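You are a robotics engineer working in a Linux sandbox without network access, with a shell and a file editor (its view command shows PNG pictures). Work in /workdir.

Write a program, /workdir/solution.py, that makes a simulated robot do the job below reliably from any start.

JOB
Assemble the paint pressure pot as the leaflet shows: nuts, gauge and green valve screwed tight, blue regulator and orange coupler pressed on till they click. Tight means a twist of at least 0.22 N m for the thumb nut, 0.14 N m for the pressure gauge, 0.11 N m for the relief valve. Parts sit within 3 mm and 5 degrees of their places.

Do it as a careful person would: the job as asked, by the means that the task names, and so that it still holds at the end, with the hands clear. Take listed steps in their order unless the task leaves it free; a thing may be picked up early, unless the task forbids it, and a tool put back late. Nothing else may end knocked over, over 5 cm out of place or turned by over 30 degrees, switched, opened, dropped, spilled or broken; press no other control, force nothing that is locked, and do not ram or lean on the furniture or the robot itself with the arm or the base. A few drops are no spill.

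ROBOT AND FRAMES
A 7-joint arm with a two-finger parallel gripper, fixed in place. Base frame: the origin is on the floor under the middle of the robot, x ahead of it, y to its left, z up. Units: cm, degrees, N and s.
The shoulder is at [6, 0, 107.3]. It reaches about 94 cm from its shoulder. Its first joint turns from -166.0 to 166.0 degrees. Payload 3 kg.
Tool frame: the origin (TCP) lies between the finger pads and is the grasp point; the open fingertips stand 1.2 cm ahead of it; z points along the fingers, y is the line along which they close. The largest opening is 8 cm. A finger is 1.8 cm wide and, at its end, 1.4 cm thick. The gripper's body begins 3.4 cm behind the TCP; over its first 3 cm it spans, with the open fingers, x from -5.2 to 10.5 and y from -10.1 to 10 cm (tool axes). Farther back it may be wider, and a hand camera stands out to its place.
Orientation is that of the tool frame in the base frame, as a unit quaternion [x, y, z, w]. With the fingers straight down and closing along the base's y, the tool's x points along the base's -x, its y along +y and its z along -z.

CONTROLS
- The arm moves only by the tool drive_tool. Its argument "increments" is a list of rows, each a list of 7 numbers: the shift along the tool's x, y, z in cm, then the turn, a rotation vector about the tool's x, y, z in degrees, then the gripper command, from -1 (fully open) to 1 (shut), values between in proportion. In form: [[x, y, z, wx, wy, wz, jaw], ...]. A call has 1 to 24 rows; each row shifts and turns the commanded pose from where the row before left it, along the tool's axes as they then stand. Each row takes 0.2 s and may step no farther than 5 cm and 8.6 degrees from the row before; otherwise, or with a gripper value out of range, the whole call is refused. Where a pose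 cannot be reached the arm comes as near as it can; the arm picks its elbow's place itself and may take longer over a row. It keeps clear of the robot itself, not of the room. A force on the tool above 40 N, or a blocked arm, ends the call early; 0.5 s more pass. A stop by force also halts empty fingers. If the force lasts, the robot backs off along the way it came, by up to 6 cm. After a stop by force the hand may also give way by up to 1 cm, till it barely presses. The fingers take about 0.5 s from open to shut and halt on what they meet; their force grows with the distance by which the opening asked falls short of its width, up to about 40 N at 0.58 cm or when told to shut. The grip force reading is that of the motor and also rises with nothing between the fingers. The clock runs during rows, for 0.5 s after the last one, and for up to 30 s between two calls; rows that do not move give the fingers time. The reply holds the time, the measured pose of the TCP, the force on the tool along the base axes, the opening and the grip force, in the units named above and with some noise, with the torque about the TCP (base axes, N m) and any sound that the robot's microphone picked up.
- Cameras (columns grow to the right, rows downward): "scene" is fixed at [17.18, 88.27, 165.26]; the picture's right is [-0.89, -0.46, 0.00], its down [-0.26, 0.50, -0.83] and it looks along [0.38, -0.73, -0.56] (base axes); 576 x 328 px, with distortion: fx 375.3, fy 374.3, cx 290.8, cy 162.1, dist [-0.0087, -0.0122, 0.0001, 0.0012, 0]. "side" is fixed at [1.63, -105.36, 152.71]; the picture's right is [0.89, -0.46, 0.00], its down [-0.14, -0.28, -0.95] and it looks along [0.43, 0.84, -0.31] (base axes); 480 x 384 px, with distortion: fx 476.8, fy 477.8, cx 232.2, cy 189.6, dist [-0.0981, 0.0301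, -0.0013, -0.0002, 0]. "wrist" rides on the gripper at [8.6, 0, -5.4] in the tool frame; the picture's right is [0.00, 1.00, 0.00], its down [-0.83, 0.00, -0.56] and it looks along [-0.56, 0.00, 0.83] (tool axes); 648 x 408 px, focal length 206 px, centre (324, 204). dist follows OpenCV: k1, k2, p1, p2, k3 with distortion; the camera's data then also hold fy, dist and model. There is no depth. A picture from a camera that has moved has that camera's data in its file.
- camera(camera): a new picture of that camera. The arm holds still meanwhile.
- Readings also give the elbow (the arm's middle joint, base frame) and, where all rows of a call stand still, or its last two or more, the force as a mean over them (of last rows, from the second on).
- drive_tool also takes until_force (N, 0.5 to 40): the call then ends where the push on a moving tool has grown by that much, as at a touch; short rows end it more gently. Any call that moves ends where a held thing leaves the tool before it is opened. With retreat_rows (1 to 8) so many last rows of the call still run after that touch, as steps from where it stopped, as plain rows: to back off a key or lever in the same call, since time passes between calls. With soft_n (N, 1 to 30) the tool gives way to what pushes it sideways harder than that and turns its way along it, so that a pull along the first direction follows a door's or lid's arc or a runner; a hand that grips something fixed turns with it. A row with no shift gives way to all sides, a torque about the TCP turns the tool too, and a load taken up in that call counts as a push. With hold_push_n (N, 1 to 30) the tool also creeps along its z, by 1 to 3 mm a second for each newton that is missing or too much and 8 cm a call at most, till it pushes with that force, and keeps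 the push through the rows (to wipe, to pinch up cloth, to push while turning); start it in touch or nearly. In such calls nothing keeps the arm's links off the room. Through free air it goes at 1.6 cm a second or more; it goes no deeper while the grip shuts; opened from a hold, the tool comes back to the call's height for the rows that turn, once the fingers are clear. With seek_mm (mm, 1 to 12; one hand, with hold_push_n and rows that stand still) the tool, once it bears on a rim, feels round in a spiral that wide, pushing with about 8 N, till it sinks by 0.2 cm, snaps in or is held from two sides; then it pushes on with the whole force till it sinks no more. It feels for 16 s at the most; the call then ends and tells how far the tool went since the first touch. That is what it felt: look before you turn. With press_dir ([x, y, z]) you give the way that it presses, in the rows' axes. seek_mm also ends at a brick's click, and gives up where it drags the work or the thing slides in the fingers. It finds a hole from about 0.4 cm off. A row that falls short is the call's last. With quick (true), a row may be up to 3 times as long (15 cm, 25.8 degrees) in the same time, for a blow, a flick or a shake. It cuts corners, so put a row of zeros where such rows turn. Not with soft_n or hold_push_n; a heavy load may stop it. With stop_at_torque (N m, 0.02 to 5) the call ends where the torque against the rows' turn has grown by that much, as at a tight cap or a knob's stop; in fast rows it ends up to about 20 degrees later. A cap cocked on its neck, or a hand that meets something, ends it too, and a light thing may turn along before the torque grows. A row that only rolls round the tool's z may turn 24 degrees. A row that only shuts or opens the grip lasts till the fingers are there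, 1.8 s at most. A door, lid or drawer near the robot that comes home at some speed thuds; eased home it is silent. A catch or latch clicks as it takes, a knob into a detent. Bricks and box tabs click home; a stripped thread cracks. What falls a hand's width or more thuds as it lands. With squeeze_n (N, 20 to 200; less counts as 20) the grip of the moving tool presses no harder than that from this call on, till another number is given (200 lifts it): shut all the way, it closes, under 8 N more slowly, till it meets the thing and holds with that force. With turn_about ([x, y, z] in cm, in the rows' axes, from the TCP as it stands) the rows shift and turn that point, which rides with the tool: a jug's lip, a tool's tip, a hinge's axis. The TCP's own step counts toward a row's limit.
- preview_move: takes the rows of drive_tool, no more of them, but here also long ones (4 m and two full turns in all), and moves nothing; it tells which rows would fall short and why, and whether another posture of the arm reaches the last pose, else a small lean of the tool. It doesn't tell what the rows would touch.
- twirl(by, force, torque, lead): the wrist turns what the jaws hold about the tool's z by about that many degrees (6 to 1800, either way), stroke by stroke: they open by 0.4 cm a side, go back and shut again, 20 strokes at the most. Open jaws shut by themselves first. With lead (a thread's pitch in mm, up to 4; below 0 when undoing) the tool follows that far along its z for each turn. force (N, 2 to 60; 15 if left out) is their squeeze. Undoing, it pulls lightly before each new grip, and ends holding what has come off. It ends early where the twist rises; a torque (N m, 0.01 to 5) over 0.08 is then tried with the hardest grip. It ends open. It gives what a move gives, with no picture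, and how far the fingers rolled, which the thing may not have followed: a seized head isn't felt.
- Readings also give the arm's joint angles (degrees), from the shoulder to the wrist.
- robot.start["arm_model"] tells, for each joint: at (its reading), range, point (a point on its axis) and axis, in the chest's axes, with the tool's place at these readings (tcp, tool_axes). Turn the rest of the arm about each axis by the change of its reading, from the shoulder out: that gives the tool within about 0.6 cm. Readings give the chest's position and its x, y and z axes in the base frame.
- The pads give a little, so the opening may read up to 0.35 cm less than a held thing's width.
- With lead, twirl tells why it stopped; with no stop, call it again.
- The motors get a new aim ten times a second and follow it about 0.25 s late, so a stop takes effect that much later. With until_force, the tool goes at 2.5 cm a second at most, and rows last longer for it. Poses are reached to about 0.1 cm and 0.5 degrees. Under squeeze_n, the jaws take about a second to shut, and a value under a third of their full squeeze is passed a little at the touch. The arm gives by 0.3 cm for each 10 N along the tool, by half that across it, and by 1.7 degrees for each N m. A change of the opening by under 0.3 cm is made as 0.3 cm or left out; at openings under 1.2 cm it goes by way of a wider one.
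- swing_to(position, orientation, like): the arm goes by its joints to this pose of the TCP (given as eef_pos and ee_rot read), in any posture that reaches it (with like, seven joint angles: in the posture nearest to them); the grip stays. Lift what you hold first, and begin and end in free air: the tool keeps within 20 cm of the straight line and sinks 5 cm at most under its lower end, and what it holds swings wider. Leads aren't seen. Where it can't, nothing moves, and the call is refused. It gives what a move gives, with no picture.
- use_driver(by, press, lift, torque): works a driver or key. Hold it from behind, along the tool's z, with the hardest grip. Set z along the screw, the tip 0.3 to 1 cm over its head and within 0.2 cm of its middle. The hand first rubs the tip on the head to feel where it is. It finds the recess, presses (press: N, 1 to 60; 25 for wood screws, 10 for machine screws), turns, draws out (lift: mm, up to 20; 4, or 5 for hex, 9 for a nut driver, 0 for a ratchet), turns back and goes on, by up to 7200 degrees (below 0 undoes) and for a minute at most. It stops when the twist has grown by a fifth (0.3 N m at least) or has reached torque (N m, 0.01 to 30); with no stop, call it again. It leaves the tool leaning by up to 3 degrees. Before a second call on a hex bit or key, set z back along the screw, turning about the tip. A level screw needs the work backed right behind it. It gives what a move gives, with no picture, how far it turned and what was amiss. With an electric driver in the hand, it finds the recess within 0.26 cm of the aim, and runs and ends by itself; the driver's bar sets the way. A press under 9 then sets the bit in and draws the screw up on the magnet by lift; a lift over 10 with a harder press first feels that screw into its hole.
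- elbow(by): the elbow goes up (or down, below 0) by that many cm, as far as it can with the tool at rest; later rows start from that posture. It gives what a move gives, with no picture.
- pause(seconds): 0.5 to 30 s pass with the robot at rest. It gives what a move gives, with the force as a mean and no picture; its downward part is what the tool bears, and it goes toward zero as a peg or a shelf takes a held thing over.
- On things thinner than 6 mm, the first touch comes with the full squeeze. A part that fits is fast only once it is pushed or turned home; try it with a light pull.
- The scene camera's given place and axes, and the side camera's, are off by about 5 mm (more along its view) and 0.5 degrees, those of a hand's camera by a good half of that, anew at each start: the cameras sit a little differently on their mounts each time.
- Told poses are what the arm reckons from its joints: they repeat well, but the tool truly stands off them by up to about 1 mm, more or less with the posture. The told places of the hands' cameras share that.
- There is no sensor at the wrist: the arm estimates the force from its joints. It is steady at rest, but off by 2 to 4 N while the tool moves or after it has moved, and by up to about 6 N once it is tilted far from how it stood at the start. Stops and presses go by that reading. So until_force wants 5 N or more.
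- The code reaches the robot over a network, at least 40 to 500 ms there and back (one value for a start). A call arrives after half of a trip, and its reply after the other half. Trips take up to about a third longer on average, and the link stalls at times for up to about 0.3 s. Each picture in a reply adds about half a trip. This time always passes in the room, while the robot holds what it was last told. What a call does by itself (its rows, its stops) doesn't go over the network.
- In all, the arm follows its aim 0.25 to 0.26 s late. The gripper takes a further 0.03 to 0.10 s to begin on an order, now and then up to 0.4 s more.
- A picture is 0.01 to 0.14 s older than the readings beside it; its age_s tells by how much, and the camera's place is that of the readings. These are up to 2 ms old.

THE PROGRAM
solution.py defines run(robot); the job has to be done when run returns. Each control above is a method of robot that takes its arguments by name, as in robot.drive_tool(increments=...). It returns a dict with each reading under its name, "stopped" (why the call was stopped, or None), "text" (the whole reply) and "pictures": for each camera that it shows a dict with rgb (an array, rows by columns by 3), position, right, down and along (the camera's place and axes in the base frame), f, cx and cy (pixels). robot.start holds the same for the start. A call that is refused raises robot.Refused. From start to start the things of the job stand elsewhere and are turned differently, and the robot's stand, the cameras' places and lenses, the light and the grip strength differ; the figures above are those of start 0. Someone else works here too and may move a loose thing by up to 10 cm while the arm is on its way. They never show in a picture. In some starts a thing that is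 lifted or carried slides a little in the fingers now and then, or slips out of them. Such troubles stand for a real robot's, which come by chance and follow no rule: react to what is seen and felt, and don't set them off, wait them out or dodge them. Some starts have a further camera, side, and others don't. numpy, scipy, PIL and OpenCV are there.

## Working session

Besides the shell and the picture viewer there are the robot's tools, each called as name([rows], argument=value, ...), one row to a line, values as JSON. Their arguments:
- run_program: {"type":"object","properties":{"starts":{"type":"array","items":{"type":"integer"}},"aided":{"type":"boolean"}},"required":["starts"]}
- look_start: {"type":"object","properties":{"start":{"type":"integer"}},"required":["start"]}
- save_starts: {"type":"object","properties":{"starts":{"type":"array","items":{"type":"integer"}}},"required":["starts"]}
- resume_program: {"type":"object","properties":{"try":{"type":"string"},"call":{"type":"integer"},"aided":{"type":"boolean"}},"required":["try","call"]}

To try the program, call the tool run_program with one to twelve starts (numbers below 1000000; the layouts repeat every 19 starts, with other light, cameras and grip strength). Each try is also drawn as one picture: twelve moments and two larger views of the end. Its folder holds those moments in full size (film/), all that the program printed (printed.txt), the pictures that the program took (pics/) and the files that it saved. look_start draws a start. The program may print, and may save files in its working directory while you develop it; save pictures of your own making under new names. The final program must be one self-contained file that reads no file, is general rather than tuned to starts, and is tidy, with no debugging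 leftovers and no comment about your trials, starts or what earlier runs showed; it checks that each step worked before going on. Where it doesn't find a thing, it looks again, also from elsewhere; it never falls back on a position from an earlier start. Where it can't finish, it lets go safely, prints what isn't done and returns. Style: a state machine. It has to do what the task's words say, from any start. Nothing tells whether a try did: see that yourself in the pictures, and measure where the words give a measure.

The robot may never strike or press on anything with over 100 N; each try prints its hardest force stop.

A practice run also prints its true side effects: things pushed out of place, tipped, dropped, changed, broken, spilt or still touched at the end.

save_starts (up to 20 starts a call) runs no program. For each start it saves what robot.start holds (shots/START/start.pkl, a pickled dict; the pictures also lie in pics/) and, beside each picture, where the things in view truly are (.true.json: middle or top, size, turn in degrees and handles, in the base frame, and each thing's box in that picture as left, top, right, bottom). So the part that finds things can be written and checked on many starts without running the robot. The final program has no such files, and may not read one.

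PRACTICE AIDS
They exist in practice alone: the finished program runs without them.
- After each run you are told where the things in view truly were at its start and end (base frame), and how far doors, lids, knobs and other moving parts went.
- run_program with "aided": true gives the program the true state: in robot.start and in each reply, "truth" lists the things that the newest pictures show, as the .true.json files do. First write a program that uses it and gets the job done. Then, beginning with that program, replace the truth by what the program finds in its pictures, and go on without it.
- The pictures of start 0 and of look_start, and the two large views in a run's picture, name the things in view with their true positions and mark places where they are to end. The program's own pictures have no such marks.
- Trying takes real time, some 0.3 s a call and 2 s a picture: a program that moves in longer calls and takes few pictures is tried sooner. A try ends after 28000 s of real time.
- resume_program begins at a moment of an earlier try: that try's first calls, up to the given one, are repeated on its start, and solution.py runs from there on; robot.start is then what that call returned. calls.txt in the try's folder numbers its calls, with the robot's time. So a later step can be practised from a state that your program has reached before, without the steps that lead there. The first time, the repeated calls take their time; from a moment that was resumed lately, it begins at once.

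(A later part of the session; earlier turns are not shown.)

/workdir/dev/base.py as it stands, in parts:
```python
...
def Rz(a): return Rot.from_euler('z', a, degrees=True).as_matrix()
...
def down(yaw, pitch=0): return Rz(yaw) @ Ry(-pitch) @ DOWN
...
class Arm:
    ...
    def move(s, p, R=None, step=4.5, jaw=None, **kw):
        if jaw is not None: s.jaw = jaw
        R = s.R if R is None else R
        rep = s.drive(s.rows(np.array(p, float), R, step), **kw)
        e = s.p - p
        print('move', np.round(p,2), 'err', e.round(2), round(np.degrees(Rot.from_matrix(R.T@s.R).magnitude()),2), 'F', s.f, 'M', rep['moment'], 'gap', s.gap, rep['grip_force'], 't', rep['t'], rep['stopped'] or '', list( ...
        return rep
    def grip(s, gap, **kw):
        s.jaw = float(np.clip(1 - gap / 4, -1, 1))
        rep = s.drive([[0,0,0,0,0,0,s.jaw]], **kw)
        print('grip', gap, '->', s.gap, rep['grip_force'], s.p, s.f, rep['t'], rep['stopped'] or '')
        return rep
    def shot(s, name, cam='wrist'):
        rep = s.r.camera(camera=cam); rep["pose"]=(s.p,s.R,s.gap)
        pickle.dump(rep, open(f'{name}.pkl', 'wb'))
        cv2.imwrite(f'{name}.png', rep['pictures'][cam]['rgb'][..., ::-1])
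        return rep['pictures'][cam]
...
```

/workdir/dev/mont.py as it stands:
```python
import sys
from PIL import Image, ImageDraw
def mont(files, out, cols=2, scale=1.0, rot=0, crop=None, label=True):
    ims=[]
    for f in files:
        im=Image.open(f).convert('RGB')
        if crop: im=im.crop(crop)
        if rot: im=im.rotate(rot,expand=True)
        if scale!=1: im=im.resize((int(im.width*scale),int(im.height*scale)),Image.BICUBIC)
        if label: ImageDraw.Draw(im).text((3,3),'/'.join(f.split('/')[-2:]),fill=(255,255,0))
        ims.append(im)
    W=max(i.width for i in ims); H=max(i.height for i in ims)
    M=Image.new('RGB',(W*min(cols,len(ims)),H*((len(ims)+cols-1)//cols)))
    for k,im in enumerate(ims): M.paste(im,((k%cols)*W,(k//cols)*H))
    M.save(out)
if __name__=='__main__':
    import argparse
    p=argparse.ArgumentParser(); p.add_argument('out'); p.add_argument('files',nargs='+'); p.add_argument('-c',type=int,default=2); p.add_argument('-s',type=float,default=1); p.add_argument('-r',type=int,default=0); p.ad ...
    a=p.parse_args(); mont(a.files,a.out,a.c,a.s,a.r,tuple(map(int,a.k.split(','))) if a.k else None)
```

run_program(starts=[0], aided=true)

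```text
start 0: the program ran to its end; ended at 64 s after 50 calls; force stops 0; side effects: none; picture: runs/005_start0/film.png
truly, at the start (base frame, cm): lid gasket middle [75.0, -22.3, 98.7], turned -90.0 degrees; pot liner middle [64.0, -8.0, 102.3], turned -90.0 degrees; pot lid middle [72.5, 43.0, 99.9], turned -90.0 degrees; brass washer middle [51.5, 48.5, 98.5], turned -90.0 degrees; brass washer middle [51.5, 41.5, 98.5], turned -90.0 degrees; brass washer middle [51.5, 34.5, 98.5], turned -90.0 degrees; pickup tube middle [60.5, -21.0, 104.8], turned -90.0 degrees; thumb nut middle [57.5, 48.3, 98.9], turned -90.0 degrees; thumb nut middle [57.5, 41.3, 98.9], turned -90.0 degrees; thumb nut middle [57.5, 34.3, 98.9], turned -90.0 degrees; pressure gauge middle [52.0, -20.0, 99.8], turned -90.0 degrees; relief valve middle [52.0, -13.5, 99.6], turned -90.0 degrees; air regulator middle [52.0, -27.0, 100.2], turned -90.0 degrees; hose coupler middle [52.0, -7.5, 99.4], turned -90.0 degrees
truly, at the end (base frame, cm): lid gasket middle [75.0, -22.3, 98.7], turned -90.0 degrees; pot liner middle [64.0, -8.0, 102.3], turned -90.0 degrees; pot lid middle [72.5, 43.0, 99.9], turned -90.0 degrees; brass washer middle [51.5, 48.5, 98.5], turned -90.0 degrees; brass washer middle [51.5, 41.5, 98.5], turned -90.0 degrees; brass washer middle [51.5, 34.5, 98.5], turned -90.0 degrees; pickup tube middle [60.5, -21.0, 104.8], turned -90.0 degrees; thumb nut middle [57.5, 48.3, 98.9], turned -90.0 degrees; thumb nut middle [57.5, 41.3, 98.9], turned -90.0 degrees; thumb nut middle [57.5, 34.3, 98.9], turned -90.0 degrees; pressure gauge middle [52.0, -20.0, 99.8], turned -90.0 degrees; relief valve middle [52.0, -13.5, 99.6], turned -90.0 degrees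; air regulator middle [52.0, -27.0, 100.2], turned -90.0 degrees; hose coupler middle [52.0, -7.5, 99.4], turned -90.0 degrees; pressure pot body middle [60.5, 11.5, 103.6], turned -90.0 degrees; leaflet middle [83.7, 11.5, 115.4], turned -90.0 degrees
truly, parts that move: palm sander switch turns from 0 (shut) to 50 (open) degrees: -0 at the start, -0 to -0 on the way, -0 at the end
.01  0.02] 0.26 F [0.9 1.3 0.3] M [0.17, 0.28, 0.01] gap 7.99 0.0 t 16.8  [] 
move [ 57.5  41.3 102.5] err [0.   0.04 0.04] 0.26 F [ 0.2 -1.2 -0.3] M [0.32, 0.1, -0.03] gap 7.99 0.1 t 18.6  [] 
move [ 51.5  41.5 101. ] err [ 0.   -0.05  0.04] 0.28 F [ 1.4 -1.5  0.5] M [0.35, 0.29, -0.08] gap 7.99 0.1 t 20.5  [] 
move [ 47.   41.5 102. ] err [-0.05 -0.02 -0.07] 0.31 F [ 1.2 -0.2 -0.8] M [0.32, 0.28, -0.06] gap 7.99 0.0 t 22.8  [] 
move [ 62  43 106] err [-0.12  0.11  0.15] 0.24 F [ 1.4 -0.1  0.6] M [0.03, 0.31, -0.2] gap 7.99 0.0 t 25.8  [] 
move [ 45  30 120] err [ 0.01 -0.03 -0.08] 0.5 F [ 1.   1.  -0.8] M [0.1, 0.24, -0.05] gap 7.99 0.0 t 28.5  [] 
move [ 47.   11.5 112. ] err [-0.14 -0.01  0.05] 0.42 F [ 0.8 -0.6  1.6] M [0.2, 0.41, -0.1] gap 7.99 0.0 t 30.6  [] 
move [ 50  -8 120] err [-0.01 -0.03  0.04] 0.54 F [ 1.8  0.4 -0.9] M [0.12, 0.46, 0.01] gap 7.99 0.1 t 33.0  [] 
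move [ 64  -8 116] err [ 0.08 -0.06 -0.12] 0.65 F [0.9 0.  0.5] M [0.12, 0.27, 0.01] gap 7.99 0.0 t 34.7  [] 
move [ 60.5 -21.  116. ] err [ 0.09  0.11 -0.08] 0.11 F [ 1.6  0.4 -1. ] M [0.16, 0.27, 0.0] gap 7.99 0.0 t 37.5  [] 
move [ 75.  -22.3 112. ] err [0.02 0.02 0.15] 0.16 F [1.5 0.2 0.5] M [0.22, 0.29, -0.06] gap 7.99 0.0 t 39.8  [] 
move [ 70 -21 118] err [-0.03  0.02  0.02] 0.23 F [1.1 0.7 0.9] M [0.14, 0.18, 0.06] gap 7.99 0.1 t 41.8  [] 
move [ 52 -17 118] err [-0.05 -0.18 -0.05] 0.11 F [ 1.6 -1.2  0.2] M [0.31, 0.44, -0.02] gap 7.99 0.0 t 44.5  [] 
move [ 52 -17 108] err [ 0.03  0.03 -0.01] 0.16 F [ 0.1 -0.1 -0.8] M [0.18, 0.13, 0.03] gap 7.99 0.1 t 46.0  [] 
move [ 52.   -7.5 104. ] err [-0.01  0.03 -0.03] 0.28 F [ 0.7 -0.5  0.4] M [0.37, 0.08, -0.02] gap 7.99 0.1 t 48.0  [] 
move [ 52.  -13.5 104.5] err [ 0.05 -0.11  0.  ] 0.36 F [ 0.4  0.5 -1.8] M [0.16, 0.24, -0.03] gap 7.99 0.0 t 49.8  [] 
move [ 52 -20 105] err [-0.07  0.07  0.06] 0.32 F [ 1.4  1.3 -1. ] M [0.01, 0.36, -0.15] gap 7.99 0.1 t 51.8  [] 
move [ 52.  -27.  105.5] err [ 0.08  0.01 -0.01] 0.4 F [0.6 0.  0.4] M [0.1, 0.15, 0.01] gap 7.99 0.0 t 54.0  [] 
move [ 47.  -23.5 103. ] err [0.03 0.06 0.09] 0.37 F [ 0.8 -0.3 -0.3] M [0.18, 0.3, -0.06] gap 7.99 0.1 t 56.2  [] 
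move [ 47.  -10.5 103. ] err [-0.07 -0.01 -0.13] 0.49 F [ 0.5  0.  -1.6] M [0.06, 0.15, -0.16] gap 7.99 0.1 t 58.2  [] 
move [ 54 -21 110] err [ 0.05 -0.1   0.03] 0.64 F [ 0.9 -1.1 -0.9] M [0.37, 0.37, -0.24] gap 7.99 0.0 t 60.5  [] 
move [ 50   0 130] err [-0.09  0.17 -0.15] 0.36 F [ 0.5  0.4 -0.1] M [-0.04, 0.21, 0.0] gap 7.99 0.1 t 63.6  []
```

```bash
cd /workdir; D=runs/005_start0; python3 dev/mont.py v/a.png $D/pot_hi.png $D/pot_lo.png $D/pot_c.png $D/pot_side.png $D/lid_hi.png $D/lid_lo.png $D/lid_side.png $D/liner.png $D/gasket.png -s 1.0 -c 3;  python3 dev/mont.py v/b.png $D/nut_lo.png $D/wash_lo.png $D/wash_side.png $D/tube.png $D/tube_side.png $D/fit_side1.png $D/fit_side2.png $D/coupler.png $D/gauge.png -s 2 -c 3 -k 164,60,484,280 -r 180
```

```text
(no output)
```

View /workdir/v/a.png

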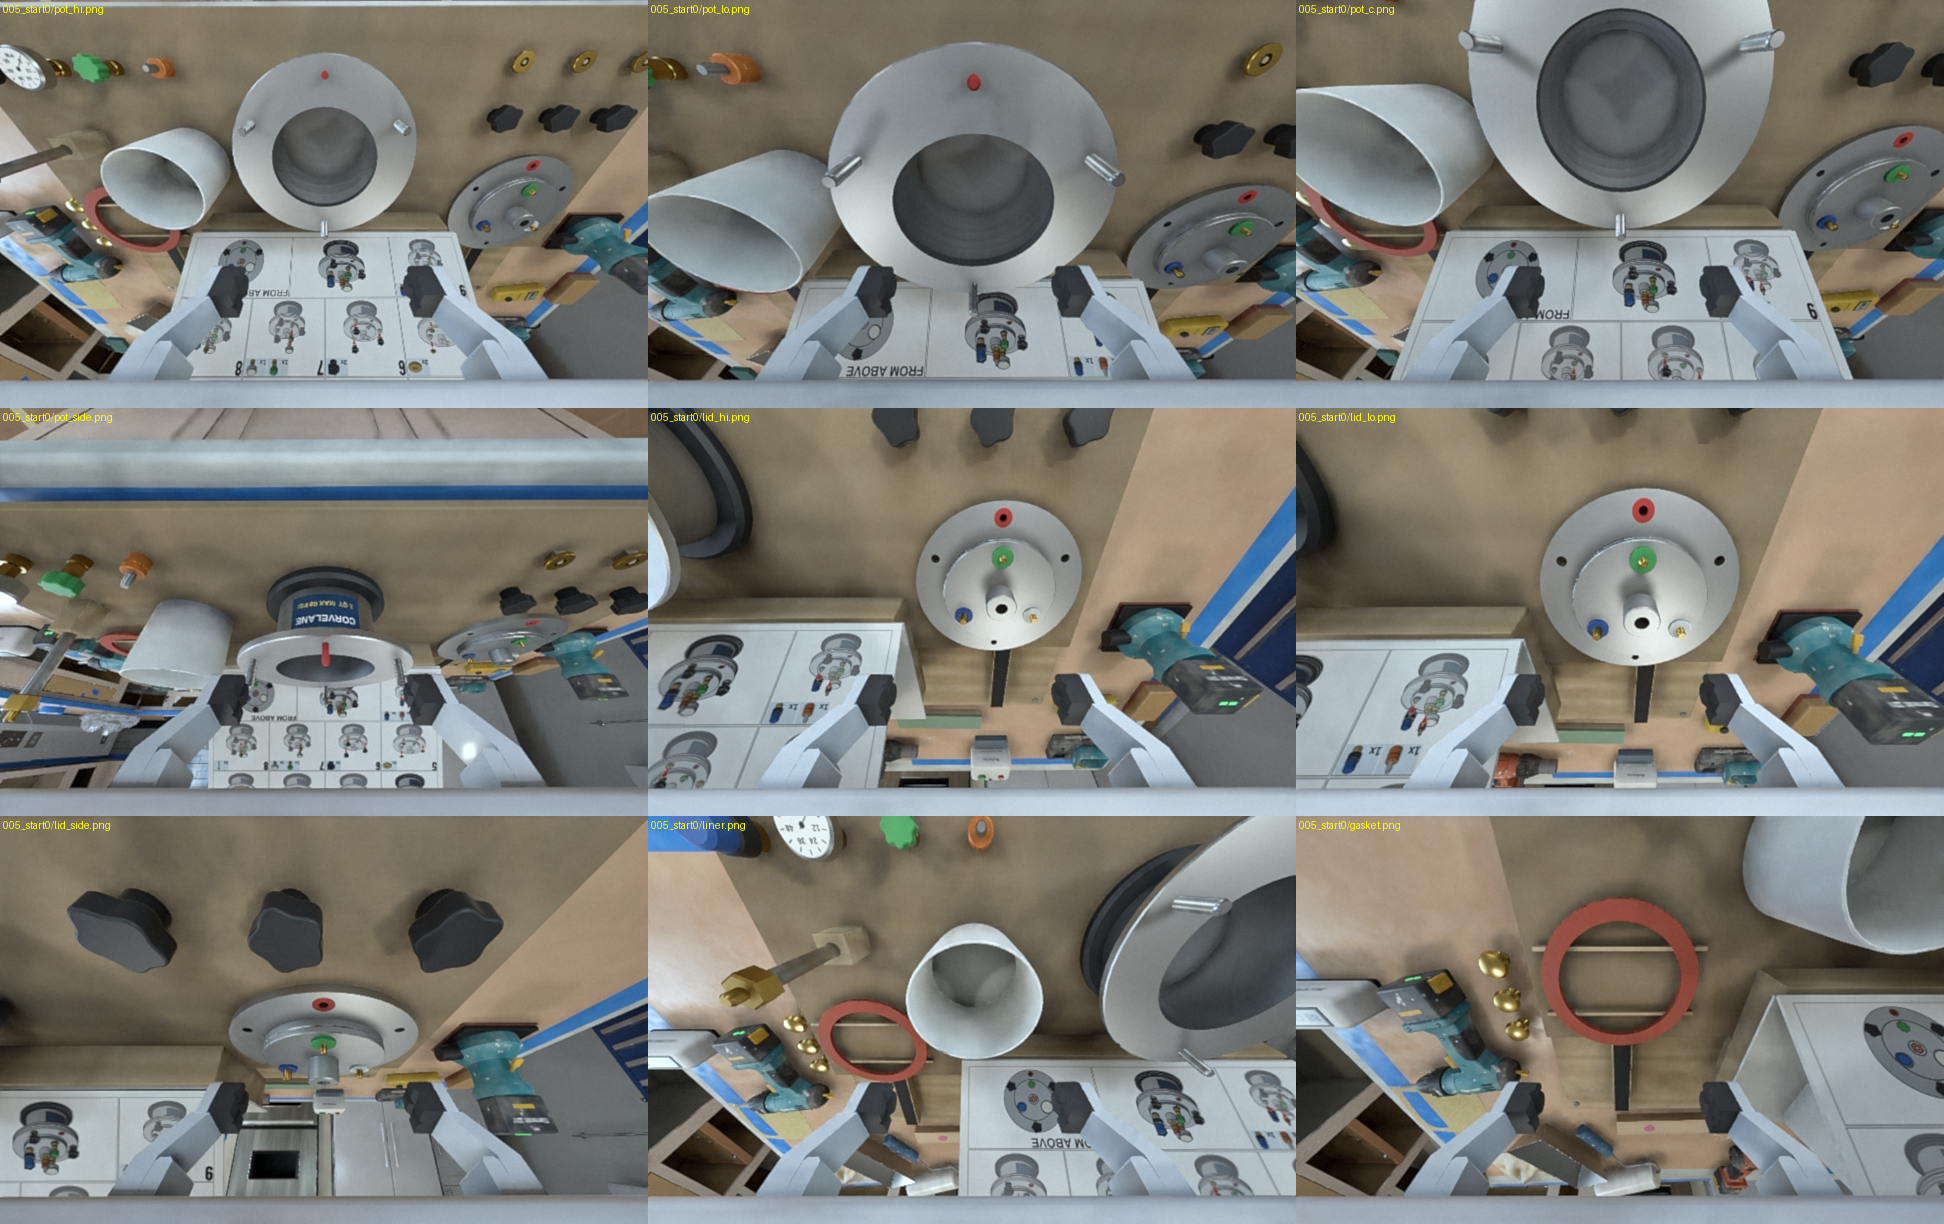

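View /workdir/v/b.png

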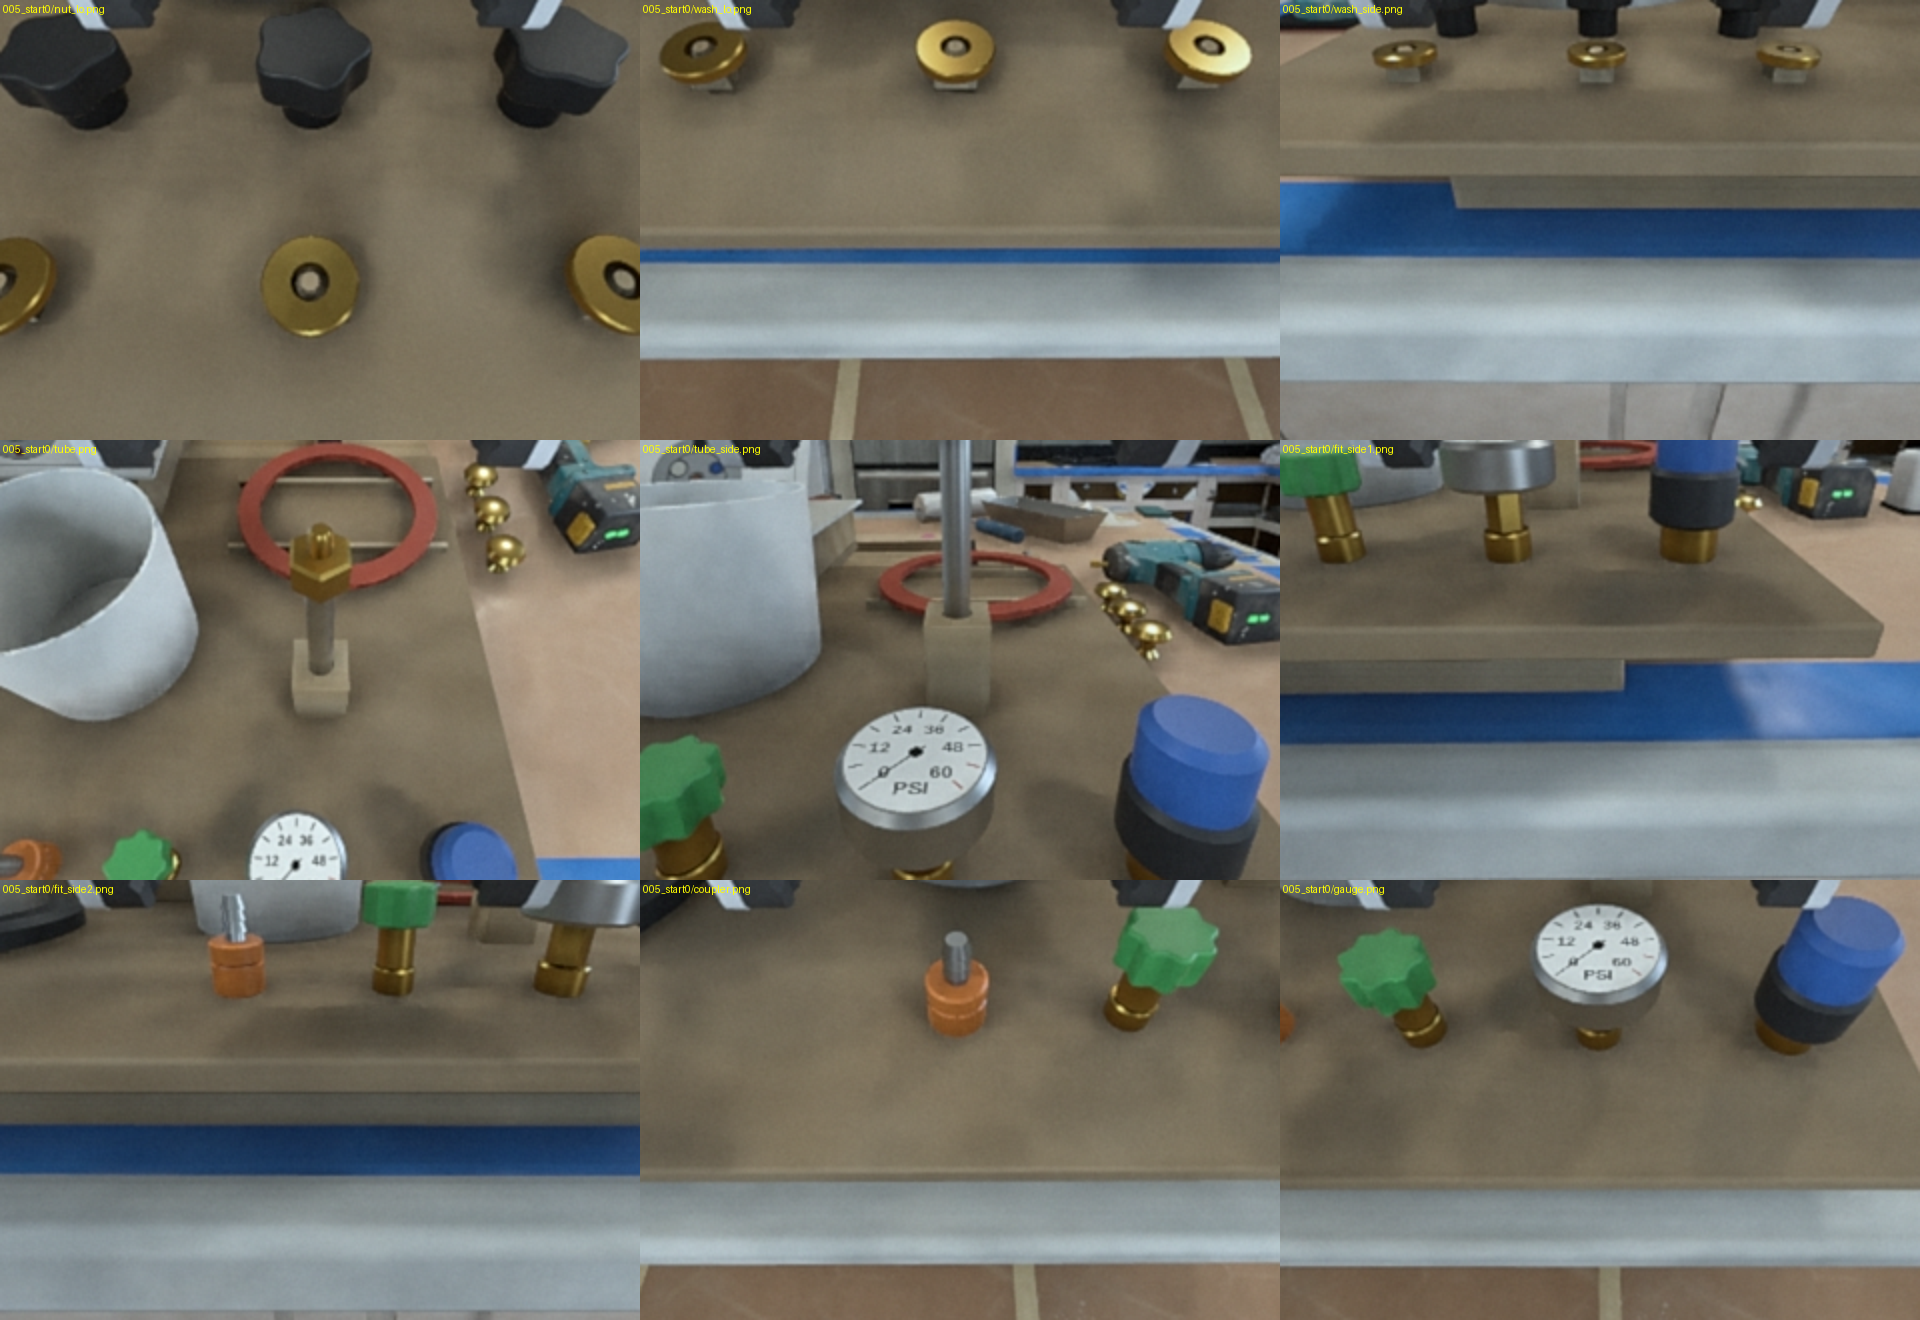

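```bash
cd /workdir; head -8 runs/005_start0/printed.txt; python3 -c "
import pickle,numpy as np
from scipy.spatial.transform import Rotation as Rot
np.set_printoptions(precision=3,suppress=True)
import glob
for f in [f'shots/{s}/start.pkl' for s in range(8)]:
    s=pickle.load(open(f,'rb')); w=s['pictures']['wrist']; R=Rot.from_quat(s['ee_rot']).as_matrix()
    print(R.T@(w['position']-s['eef_pos']), R.T@w['right'], R.T@w['along'])
for f in sorted(glob.glob('runs/005_start0/*.pkl'))[:8]:
    s=pickle.load(open(f,'rb')); w=s['pictures']['wrist']; p,R,g=s['pose']
    print(f, R.T@(w['position']-p), R.T@w['right'], R.T@w['along'])
print({k:v for k,v in s.items() if k not in('pictures','truth','pose')})
"; D=runs/005_start0; python3 dev/mont.py v/a.png $D/pot_lo.png -s 4 -k 160,20,490,340 -r 180;  python3 dev/mont.py v/b.png $D/lid_lo.png $D/lid_side.png -s 4 -k 220,70,460,280 -r 180
```

```text
move [ 60.5  11.5 122. ] err [-0.05  0.   -0.05] 0.0 F [ 0.3  1.8 -0.3] M [0.09, 0.15, -0.03] gap 7.99 0.1 t 3.1  [] 
move [ 60.5  11.5 113. ] err [-0.03  0.   -0.02] 0.0 F [ 1.6 -0.4 -0.4] M [0.07, 0.2, -0.07] gap 7.99 0.0 t 5.7  [] 
move [ 66.   11.5 116. ] err [ 0.12  0.01 -0.06] 0.11 F [ 0.4  0.3 -0.1] M [-0.03, 0.08, -0.05] gap 7.99 0.1 t 7.7  [] 
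move [ 60  30 120] err [-0.14  0.04  0.01] 0.28 F [ 1.5  0.5 -0.1] M [0.32, 0.22, -0.03] gap 7.99 0.0 t 10.3  [] 
move [ 72.5  43.  113. ] err [-2.99 -3.04  1.73] 0.34 F [1.2 0.2 1.8] M [0.07, 0.35, -0.03] gap 7.99 0.1 t 12.3  [] 
move [ 72.5  43.  106. ] err [-1.88 -1.82  4.67] 0.16 F [1.5 0.1 0.5] M [0.17, 0.29, -0.02] gap 7.99 0.1 t 14.2  [] 
move [ 57.5  41.3 108. ] err [ 0.01 -0.01  0.02] 0.26 F [0.9 1.3 0.3] M [0.17, 0.28, 0.01] gap 7.99 0.0 t 16.8  [] 
move [ 57.5  41.3 102.5] err [0.   0.04 0.04] 0.26 F [ 0.2 -1.2 -0.3] M [0.32, 0.1, -0.03] gap 7.99 0.1 t 18.6  [] 
[ 8.57 -0.1  -5.39] [-0.     1.    -0.001] [-0.563  0.001  0.827]
[ 8.681 -0.043 -5.423] [-0.     1.     0.001] [-0.564 -0.001  0.826]
[ 8.671  0.107 -5.373] [0. 1. 0.] [-0.564 -0.     0.826]
[ 8.629 -0.11  -5.397] [ 0.     1.    -0.001] [-0.562  0.001  0.827]
[ 8.558 -0.05  -5.424] [0.001 1.    0.001] [-0.562 -0.001  0.827]
[ 8.72  0.07 -5.4 ] [-0.  1. -0.] [-0.562  0.     0.827]
[ 8.7  -0.07 -5.35] [-0.     1.    -0.001] [-0.562  0.001  0.827]
[ 8.6  -0.09 -5.39] [-0.     1.     0.001] [-0.562 -0.001  0.828]
runs/005_start0/coupler.pkl [ 8.569 -0.159 -5.397] [ 0.002  1.    -0.004] [-0.563  0.004  0.827]
runs/005_start0/fit_hi.pkl [ 8.569 -0.089 -5.417] [ 0.001  1.    -0.001] [-0.564  0.001  0.826]
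runs/005_start0/fit_side1.pkl [ 8.606 -0.113 -5.37 ] [-0.001  1.    -0.003] [-0.561  0.002  0.828]
runs/005_start0/fit_side2.pkl [ 8.567 -0.148 -5.406] [ 0.001  1.    -0.005] [-0.563  0.005  0.826]
runs/005_start0/gasket.pkl [ 8.569 -0.099 -5.327] [ 0.     1.    -0.002] [-0.564  0.001  0.826]
runs/005_start0/gauge.pkl [ 8.529 -0.056 -5.374] [-0.001  1.     0.001] [-0.563 -0.002  0.826]
runs/005_start0/lid_hi.pkl [ 8.578 -0.056 -5.375] [0.002 1.    0.001] [-0.56   0.     0.828]
runs/005_start0/lid_lo.pkl [ 8.569 -0.069 -5.407] [-0.001  1.    -0.002] [-0.564  0.001  0.826]
{'stopped': None, 'text': 'taken', 'taken': ''}
```

View /workdir/v/b.png

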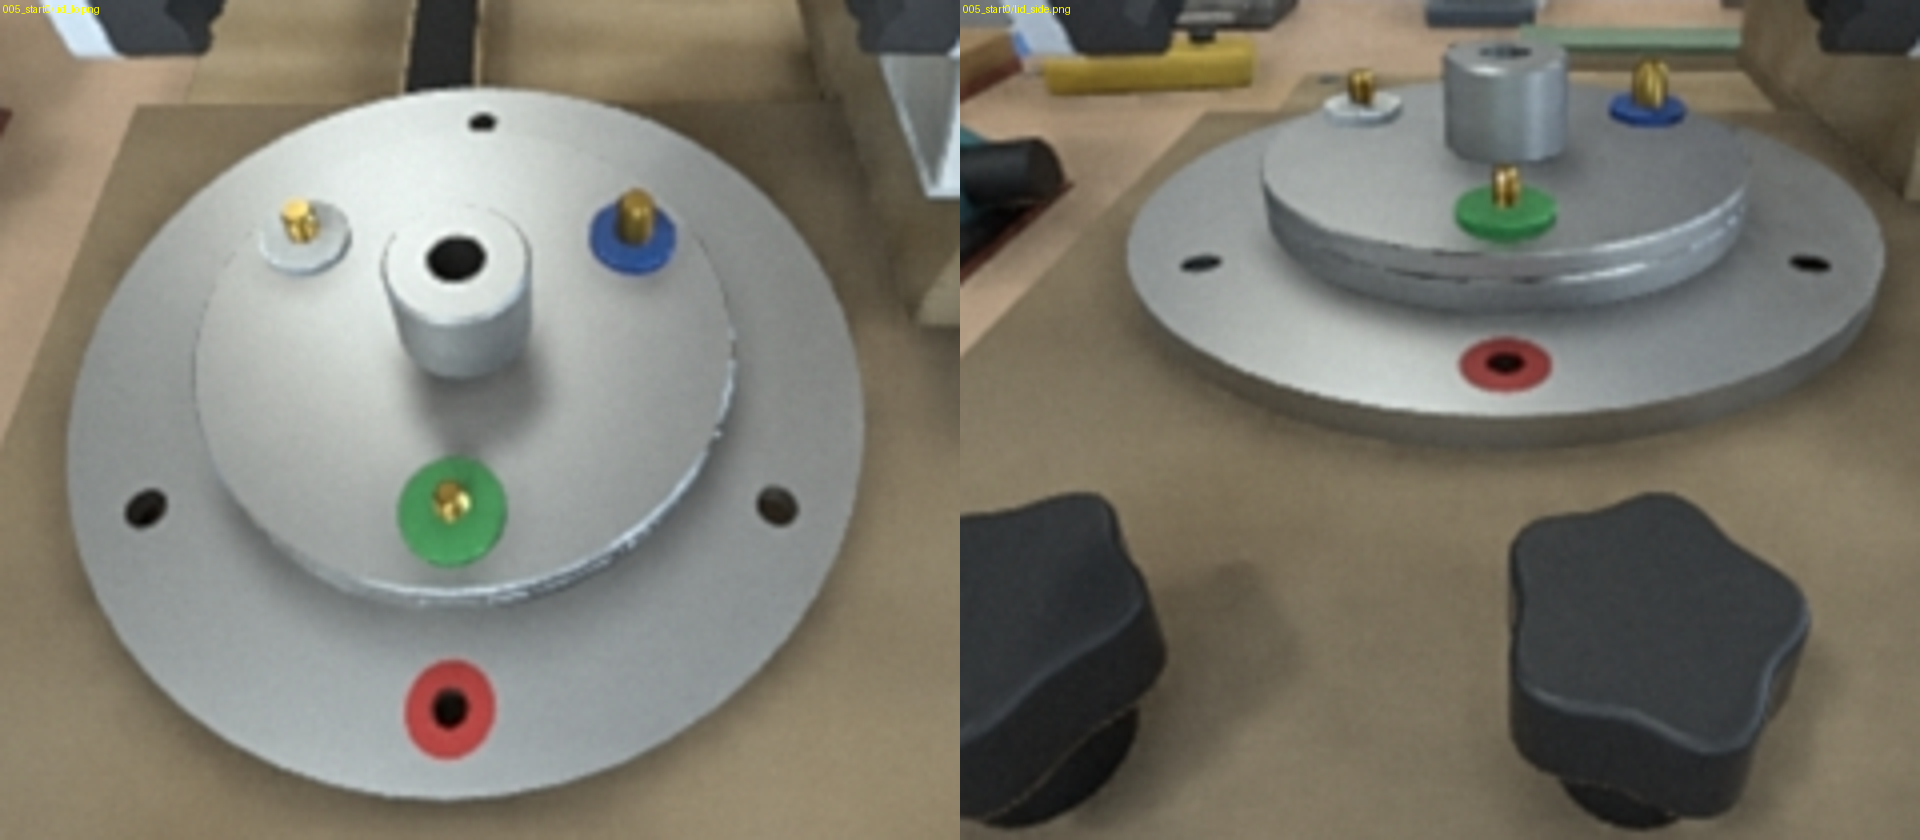

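```bash
cd /workdir; cat dev/base.py > solution.py; cat >> solution.py <<'EOF'
def run(robot):
    a = Arm(robot)
    def go(name, p, R):
        a.move(p, R); a.shot(name)
    pot=np.array([60.5,11.5,107])
    for k,(yaw,pitch,dz,off) in enumerate([(0,0,14,2),(-45,0,14,2),(-90,0,14,2),(-135,0,14,2),(-170,0,14,2),(-90,0,9,2),(-45,0,9,2),(0,0,9,2),(45,0,9,2),(90,0,9,2),(90,0,14,2),(45,0,14,2),(0,-25,14,0),(0,20,8,-3),(0,0,22,0),(0,0,6,0)]):
        R=down(yaw,pitch)
        go(f'pot{k}', pot+Rz(yaw)@np.array([off,0,dz]), R)
        print(a.rep['joint angles'], a.rep["joints allow a turn about the tool's z of"])
    a.move([55,30,122],down(0))
    lid=np.array([72.5,43,98.4])
    for k,(yaw,pitch,p) in enumerate([(30,10,[69,41,110]),(30,25,[70,41.5,107]),(0,10,[68,43,108]),(70,10,[70,39,108]),(30,0,[66,39,106])]):
        go(f'lid{k}', p, down(yaw,pitch))
    a.move([55,30,122],down(0))
    for g in (8,6,4,2,0):
        a.grip(g); a.shot(f'fing{g}')
    print(robot.preview_move(increments=[[-30,0,0,0,0,0,-1]]))
EOF
```

```text
(no output)
```

run_program(starts=[0])

```text
start 0: the program ran to its end; ended at 72 s after 55 calls; force stops 0; side effects: none; picture: runs/006_start0/film.png
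truly, at the start (base frame, cm): lid gasket middle [75.0, -22.3, 98.7], turned -90.0 degrees; pot liner middle [64.0, -8.0, 102.3], turned -90.0 degrees; pot lid middle [72.5, 43.0, 99.9], turned -90.0 degrees; brass washer middle [51.5, 48.5, 98.5], turned -90.0 degrees; brass washer middle [51.5, 41.5, 98.5], turned -90.0 degrees; brass washer middle [51.5, 34.5, 98.5], turned -90.0 degrees; pickup tube middle [60.5, -21.0, 104.8], turned -90.0 degrees; thumb nut middle [57.5, 48.3, 98.9], turned -90.0 degrees; thumb nut middle [57.5, 41.3, 98.9], turned -90.0 degrees; thumb nut middle [57.5, 34.3, 98.9], turned -90.0 degrees; pressure gauge middle [52.0, -20.0, 99.8], turned -90.0 degrees; relief valve middle [52.0, -13.5, 99.6], turned -90.0 degrees; air regulator middle [52.0, -27.0, 100.2], turned -90.0 degrees; hose coupler middle [52.0, -7.5, 99.4], turned -90.0 degrees
truly, at the end (base frame, cm): lid gasket middle [75.0, -22.3, 98.7], turned -90.0 degrees; pot liner middle [64.0, -8.0, 102.3], turned -90.0 degrees; pot lid middle [72.5, 43.0, 99.9], turned -90.0 degrees; brass washer middle [51.5, 48.5, 98.5], turned -90.0 degrees; brass washer middle [51.5, 41.5, 98.5], turned -90.0 degrees; brass washer middle [51.5, 34.5, 98.5], turned -90.0 degrees; pickup tube middle [60.5, -21.0, 104.8], turned -90.0 degrees; thumb nut middle [57.5, 48.3, 98.9], turned -90.0 degrees; thumb nut middle [57.5, 41.3, 98.9], turned -90.0 degrees; thumb nut middle [57.5, 34.3, 98.9], turned -90.0 degrees; pressure gauge middle [52.0, -20.0, 99.8], turned -90.0 degrees; relief valve middle [52.0, -13.5, 99.6], turned -90.0 degrees; air regulator middle [52.0, -27.0, 100.2], turned -90.0 degrees; hose coupler middle [52.0, -7.5, 99.4], turned -90.0 degrees; pressure pot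 body middle [60.5, 11.5, 103.6], turned -90.0 degrees; pressure pot work board middle [70.0, 11.5, 97.0], turned -90.0 degrees
truly, parts that move: palm sander switch turns from 0 (shut) to 50 (open) degrees: -0 at the start, -0 to -0 on the way, -0 at the end
.07  0.07  0.04] 0.54 F [ 1.9  1.7 -1.3] M [0.08, 0.4, -0.09] gap 7.99 0.1 t 32.8  [] 
[-101.4, -65.8, 64.0, 92.6, 62.1, 112.6, -115.0] [240.0, -170.0]
move [ 61.91  12.91 121.  ] err [ 0.01 -0.01 -0.06] 0.33 F [0.9 0.3 0.5] M [0.09, 0.23, -0.08] gap 7.99 0.0 t 35.5  [] 
[-106.2, -69.4, 62.3, 90.1, 67.0, 115.4, -71.6] [190.0, -170.0]
move [ 60.5  11.5 121. ] err [-0.02 -0.01  0.01] 0.21 F [1.3 0.5 0.4] M [0.04, 0.06, 0.01] gap 7.99 0.0 t 38.3  [] 
[-125.5, -64.5, 70.6, 63.7, 61.5, 140.8, -25.3] [140.0, -200.0]
move [ 57.5  11.5 115. ] err [ 0.08 -0.1  -0.02] 0.44 F [1.4 0.7 0. ] M [0.12, 0.43, -0.12] gap 7.99 0.0 t 41.0  [] 
[-88.9, -86.4, 58.1, 123.8, 80.6, 97.8, -35.2] [150.0, -210.0]
move [ 60.5  11.5 129. ] err [-0.03  0.11  0.06] 0.2 F [ 0.7 -0.5  1. ] M [0.2, 0.22, 0.05] gap 7.99 0.0 t 43.2  [] 
[-109.1, -59.2, 61.3, 78.8, 60.6, 120.1, -24.0] [140.0, -210.0]
move [ 60.5  11.5 113. ] err [-0.04 -0.02 -0.07] 0.23 F [ 0.2 -0.7  1. ] M [0.23, 0.1, -0.01] gap 7.99 0.1 t 45.5  [] 
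[-99.5, -73.6, 66.8, 104.6, 67.5, 107.2, -30.8] [150.0, -210.0]
move [ 55  30 122] err [ 0.05  0.06 -0.06] 0.34 F [ 1.  -0.3 -0.4] M [0.33, 0.2, 0.02] gap 7.99 0.0 t 47.9  [] 
move [ 69  41 110] err [-0.04  0.03  0.04] 0.29 F [ 0.1  0.2 -0.9] M [0.16, 0.09, -0.06] gap 7.99 0.0 t 49.8  [] 
move [ 70.   41.5 107. ] err [ 0.02 -0.03  0.02] 0.26 F [ 1.3  0.8 -0.2] M [-0.09, 0.35, -0.29] gap 7.99 0.0 t 51.8  [] 
move [ 68  43 108] err [-0.04  0.06 -0.01] 0.56 F [1.9 0.1 0.5] M [0.2, 0.3, -0.19] gap 7.99 0.1 t 54.2  [] 
move [ 70  39 108] err [ 0.04  0.03 -0.05] 0.71 F [0.  0.9 0. ] M [0.26, 0.3, -0.09] gap 7.99 0.1 t 57.5  [] 
move [ 66  39 106] err [0.02 0.   0.01] 0.31 F [ 1.7  0.3 -1. ] M [0.31, 0.24, -0.05] gap 7.99 0.0 t 60.3  [] 
move [ 55  30 122] err [-0.09  0.04 -0.09] 0.16 F [ 2.7  0.9 -0.9] M [0.16, 0.44, -0.13] gap 7.99 0.1 t 62.8  [] 
grip 8 -> 7.99 0.0 [ 54.96  29.99 121.91] [ 3.   0.7 -0.3] 63.9 
grip 6 -> 5.99 0.0 [ 54.98  30.01 122.02] [ 1.4 -0.4 -0.1] 65.7 
grip 4 -> 4.0 0.1 [ 54.98  30.01 122.02] [ 1.5 -0.3  0. ] 67.6 
grip 2 -> 2.0 0.1 [ 54.98  30.01 122.02] [ 1.5 -0.4  0. ] 69.4 
grip 0 -> 0.0 31.1 [ 54.98  30.01 122.02] [ 1.5 -0.3  0.1] 71.3 
{'stopped': None, 'text': 'would fall short: row 1 (row 1: the arm is stretched; short by 14.2 cm and 1.0 degrees; no clear posture reaches the last pose from here)', 'would fall short': 'row 1 (row 1: the arm is stretched; short by 14.2 cm and 1.0 degrees; no clear posture reaches the last pose from here)', 'pictures': {}}
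```

```bash
cd /workdir; D=runs/006_start0; head -22 $D/printed.txt | cut -c1-150; python3 dev/mont.py v/a.png $D/pot{0,1,2,3,4,5,7,9,12,13}.png $D/fing{4,0}.png -s 0.75 -c 4
```

```text
move [ 62.5  11.5 121. ] err [-0.09 -0.07  0.05] 0.0 F [0.4 0.7 1.1] M [0.13, 0.26, -0.11] gap 7.99 0.1 t 3.3  [] 
[-0.4, 2.6, 12.2, 94.9, -0.5, 82.6, 11.8] [100.0, -220.0]
move [ 61.91  10.09 121.  ] err [ 0.08  0.05 -0.09] 0.12 F [0.  0.3 0.3] M [0.09, 0.05, -0.03] gap 7.99 0.1 t 6.8  [] 
[-0.4, 1.3, 10.8, 96.6, -0.3, 82.1, 55.5] [60.0, -260.0]
move [ 60.5   9.5 121. ] err [ 0.02 -0.02 -0.03] 0.34 F [1.8 0.3 0.4] M [0.23, 0.39, 0.0] gap 7.99 0.1 t 9.4  [] 
[-0.6, -1.6, 10.3, 100.0, 0.4, 81.6, 99.9] [10.0, -300.0]
move [ 59.09  10.09 121.  ] err [-0.09  0.03 -0.02] 0.45 F [ 1.4 -0.2 -0.7] M [0.29, 0.3, -0.11] gap 7.99 0.0 t 14.6  [] 
[-94.5, -55.8, 67.0, 99.1, 51.5, 102.9, 109.4] [10.0, -350.0]
move [ 58.53  11.15 121.  ] err [ 0.2  -0.38 -0.02] 14.37 F [ 0.3 -1.1  0. ] M [0.24, 0.34, 0.0] gap 7.99 0.1 t 17.0  [] 
[-119.6, -90.9, 42.3, 95.6, 85.0, 137.6, 118.5] [0.0, -330.0]
move [ 60.5   9.5 116. ] err [-0.01 -0.06 -0.02] 0.3 F [ 1.1 -0.7 -1.3] M [0.23, 0.31, 0.01] gap 7.99 0.1 t 20.2  [] 
[-109.3, -83.2, 57.2, 100.5, 75.6, 120.7, 54.3] [60.0, -300.0]
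move [ 61.91  10.09 116.  ] err [0.06 0.05 0.07] 0.08 F [ 1.2 -0.5 -0.4] M [0.16, 0.18, 0.0] gap 7.99 0.1 t 22.9  [] 
[-108.9, -79.5, 60.2, 97.6, 74.1, 117.4, 11.8] [100.0, -300.0]
move [ 62.5  11.5 116. ] err [ 0.    0.01 -0.05] 0.28 F [ 0.  -0.6 -0.2] M [0.06, 0.09, -0.18] gap 7.99 0.0 t 25.5  [] 
[-107.0, -76.5, 62.8, 96.3, 72.0, 114.5, -30.7] [150.0, -210.0]
move [ 61.91  12.91 116.  ] err [ 0.01 -0.09  0.02] 0.31 F [ 1.3  0.6 -1.7] M [0.14, 0.26, -0.08] gap 7.99 0.0 t 28.3  [] 
[-103.6, -73.3, 64.8, 97.1, 69.0, 111.8, -73.5] [190.0, -170.0]
move [ 60.5  13.5 116. ] err [0.   0.03 0.  ] 0.2 F [ 1.1 -0.9  0.5] M [0.18, 0.26, -0.07] gap 7.99 0.0 t 30.9  [] 
[-98.5, -69.4, 66.4, 100.1, 64.5, 107.9, -116.9] [240.0, -170.0]
move [ 60.5  13.5 121. ] err [-0.07  0.07  0.04] 0.54 F [ 1.9  1.7 -1.3] M [0.08, 0.4, -0.09] gap 7.99 0.1 t 32.8  [] 
[-101.4, -65.8, 64.0, 92.6, 62.1, 112.6, -115.0] [240.0, -170.0]
```

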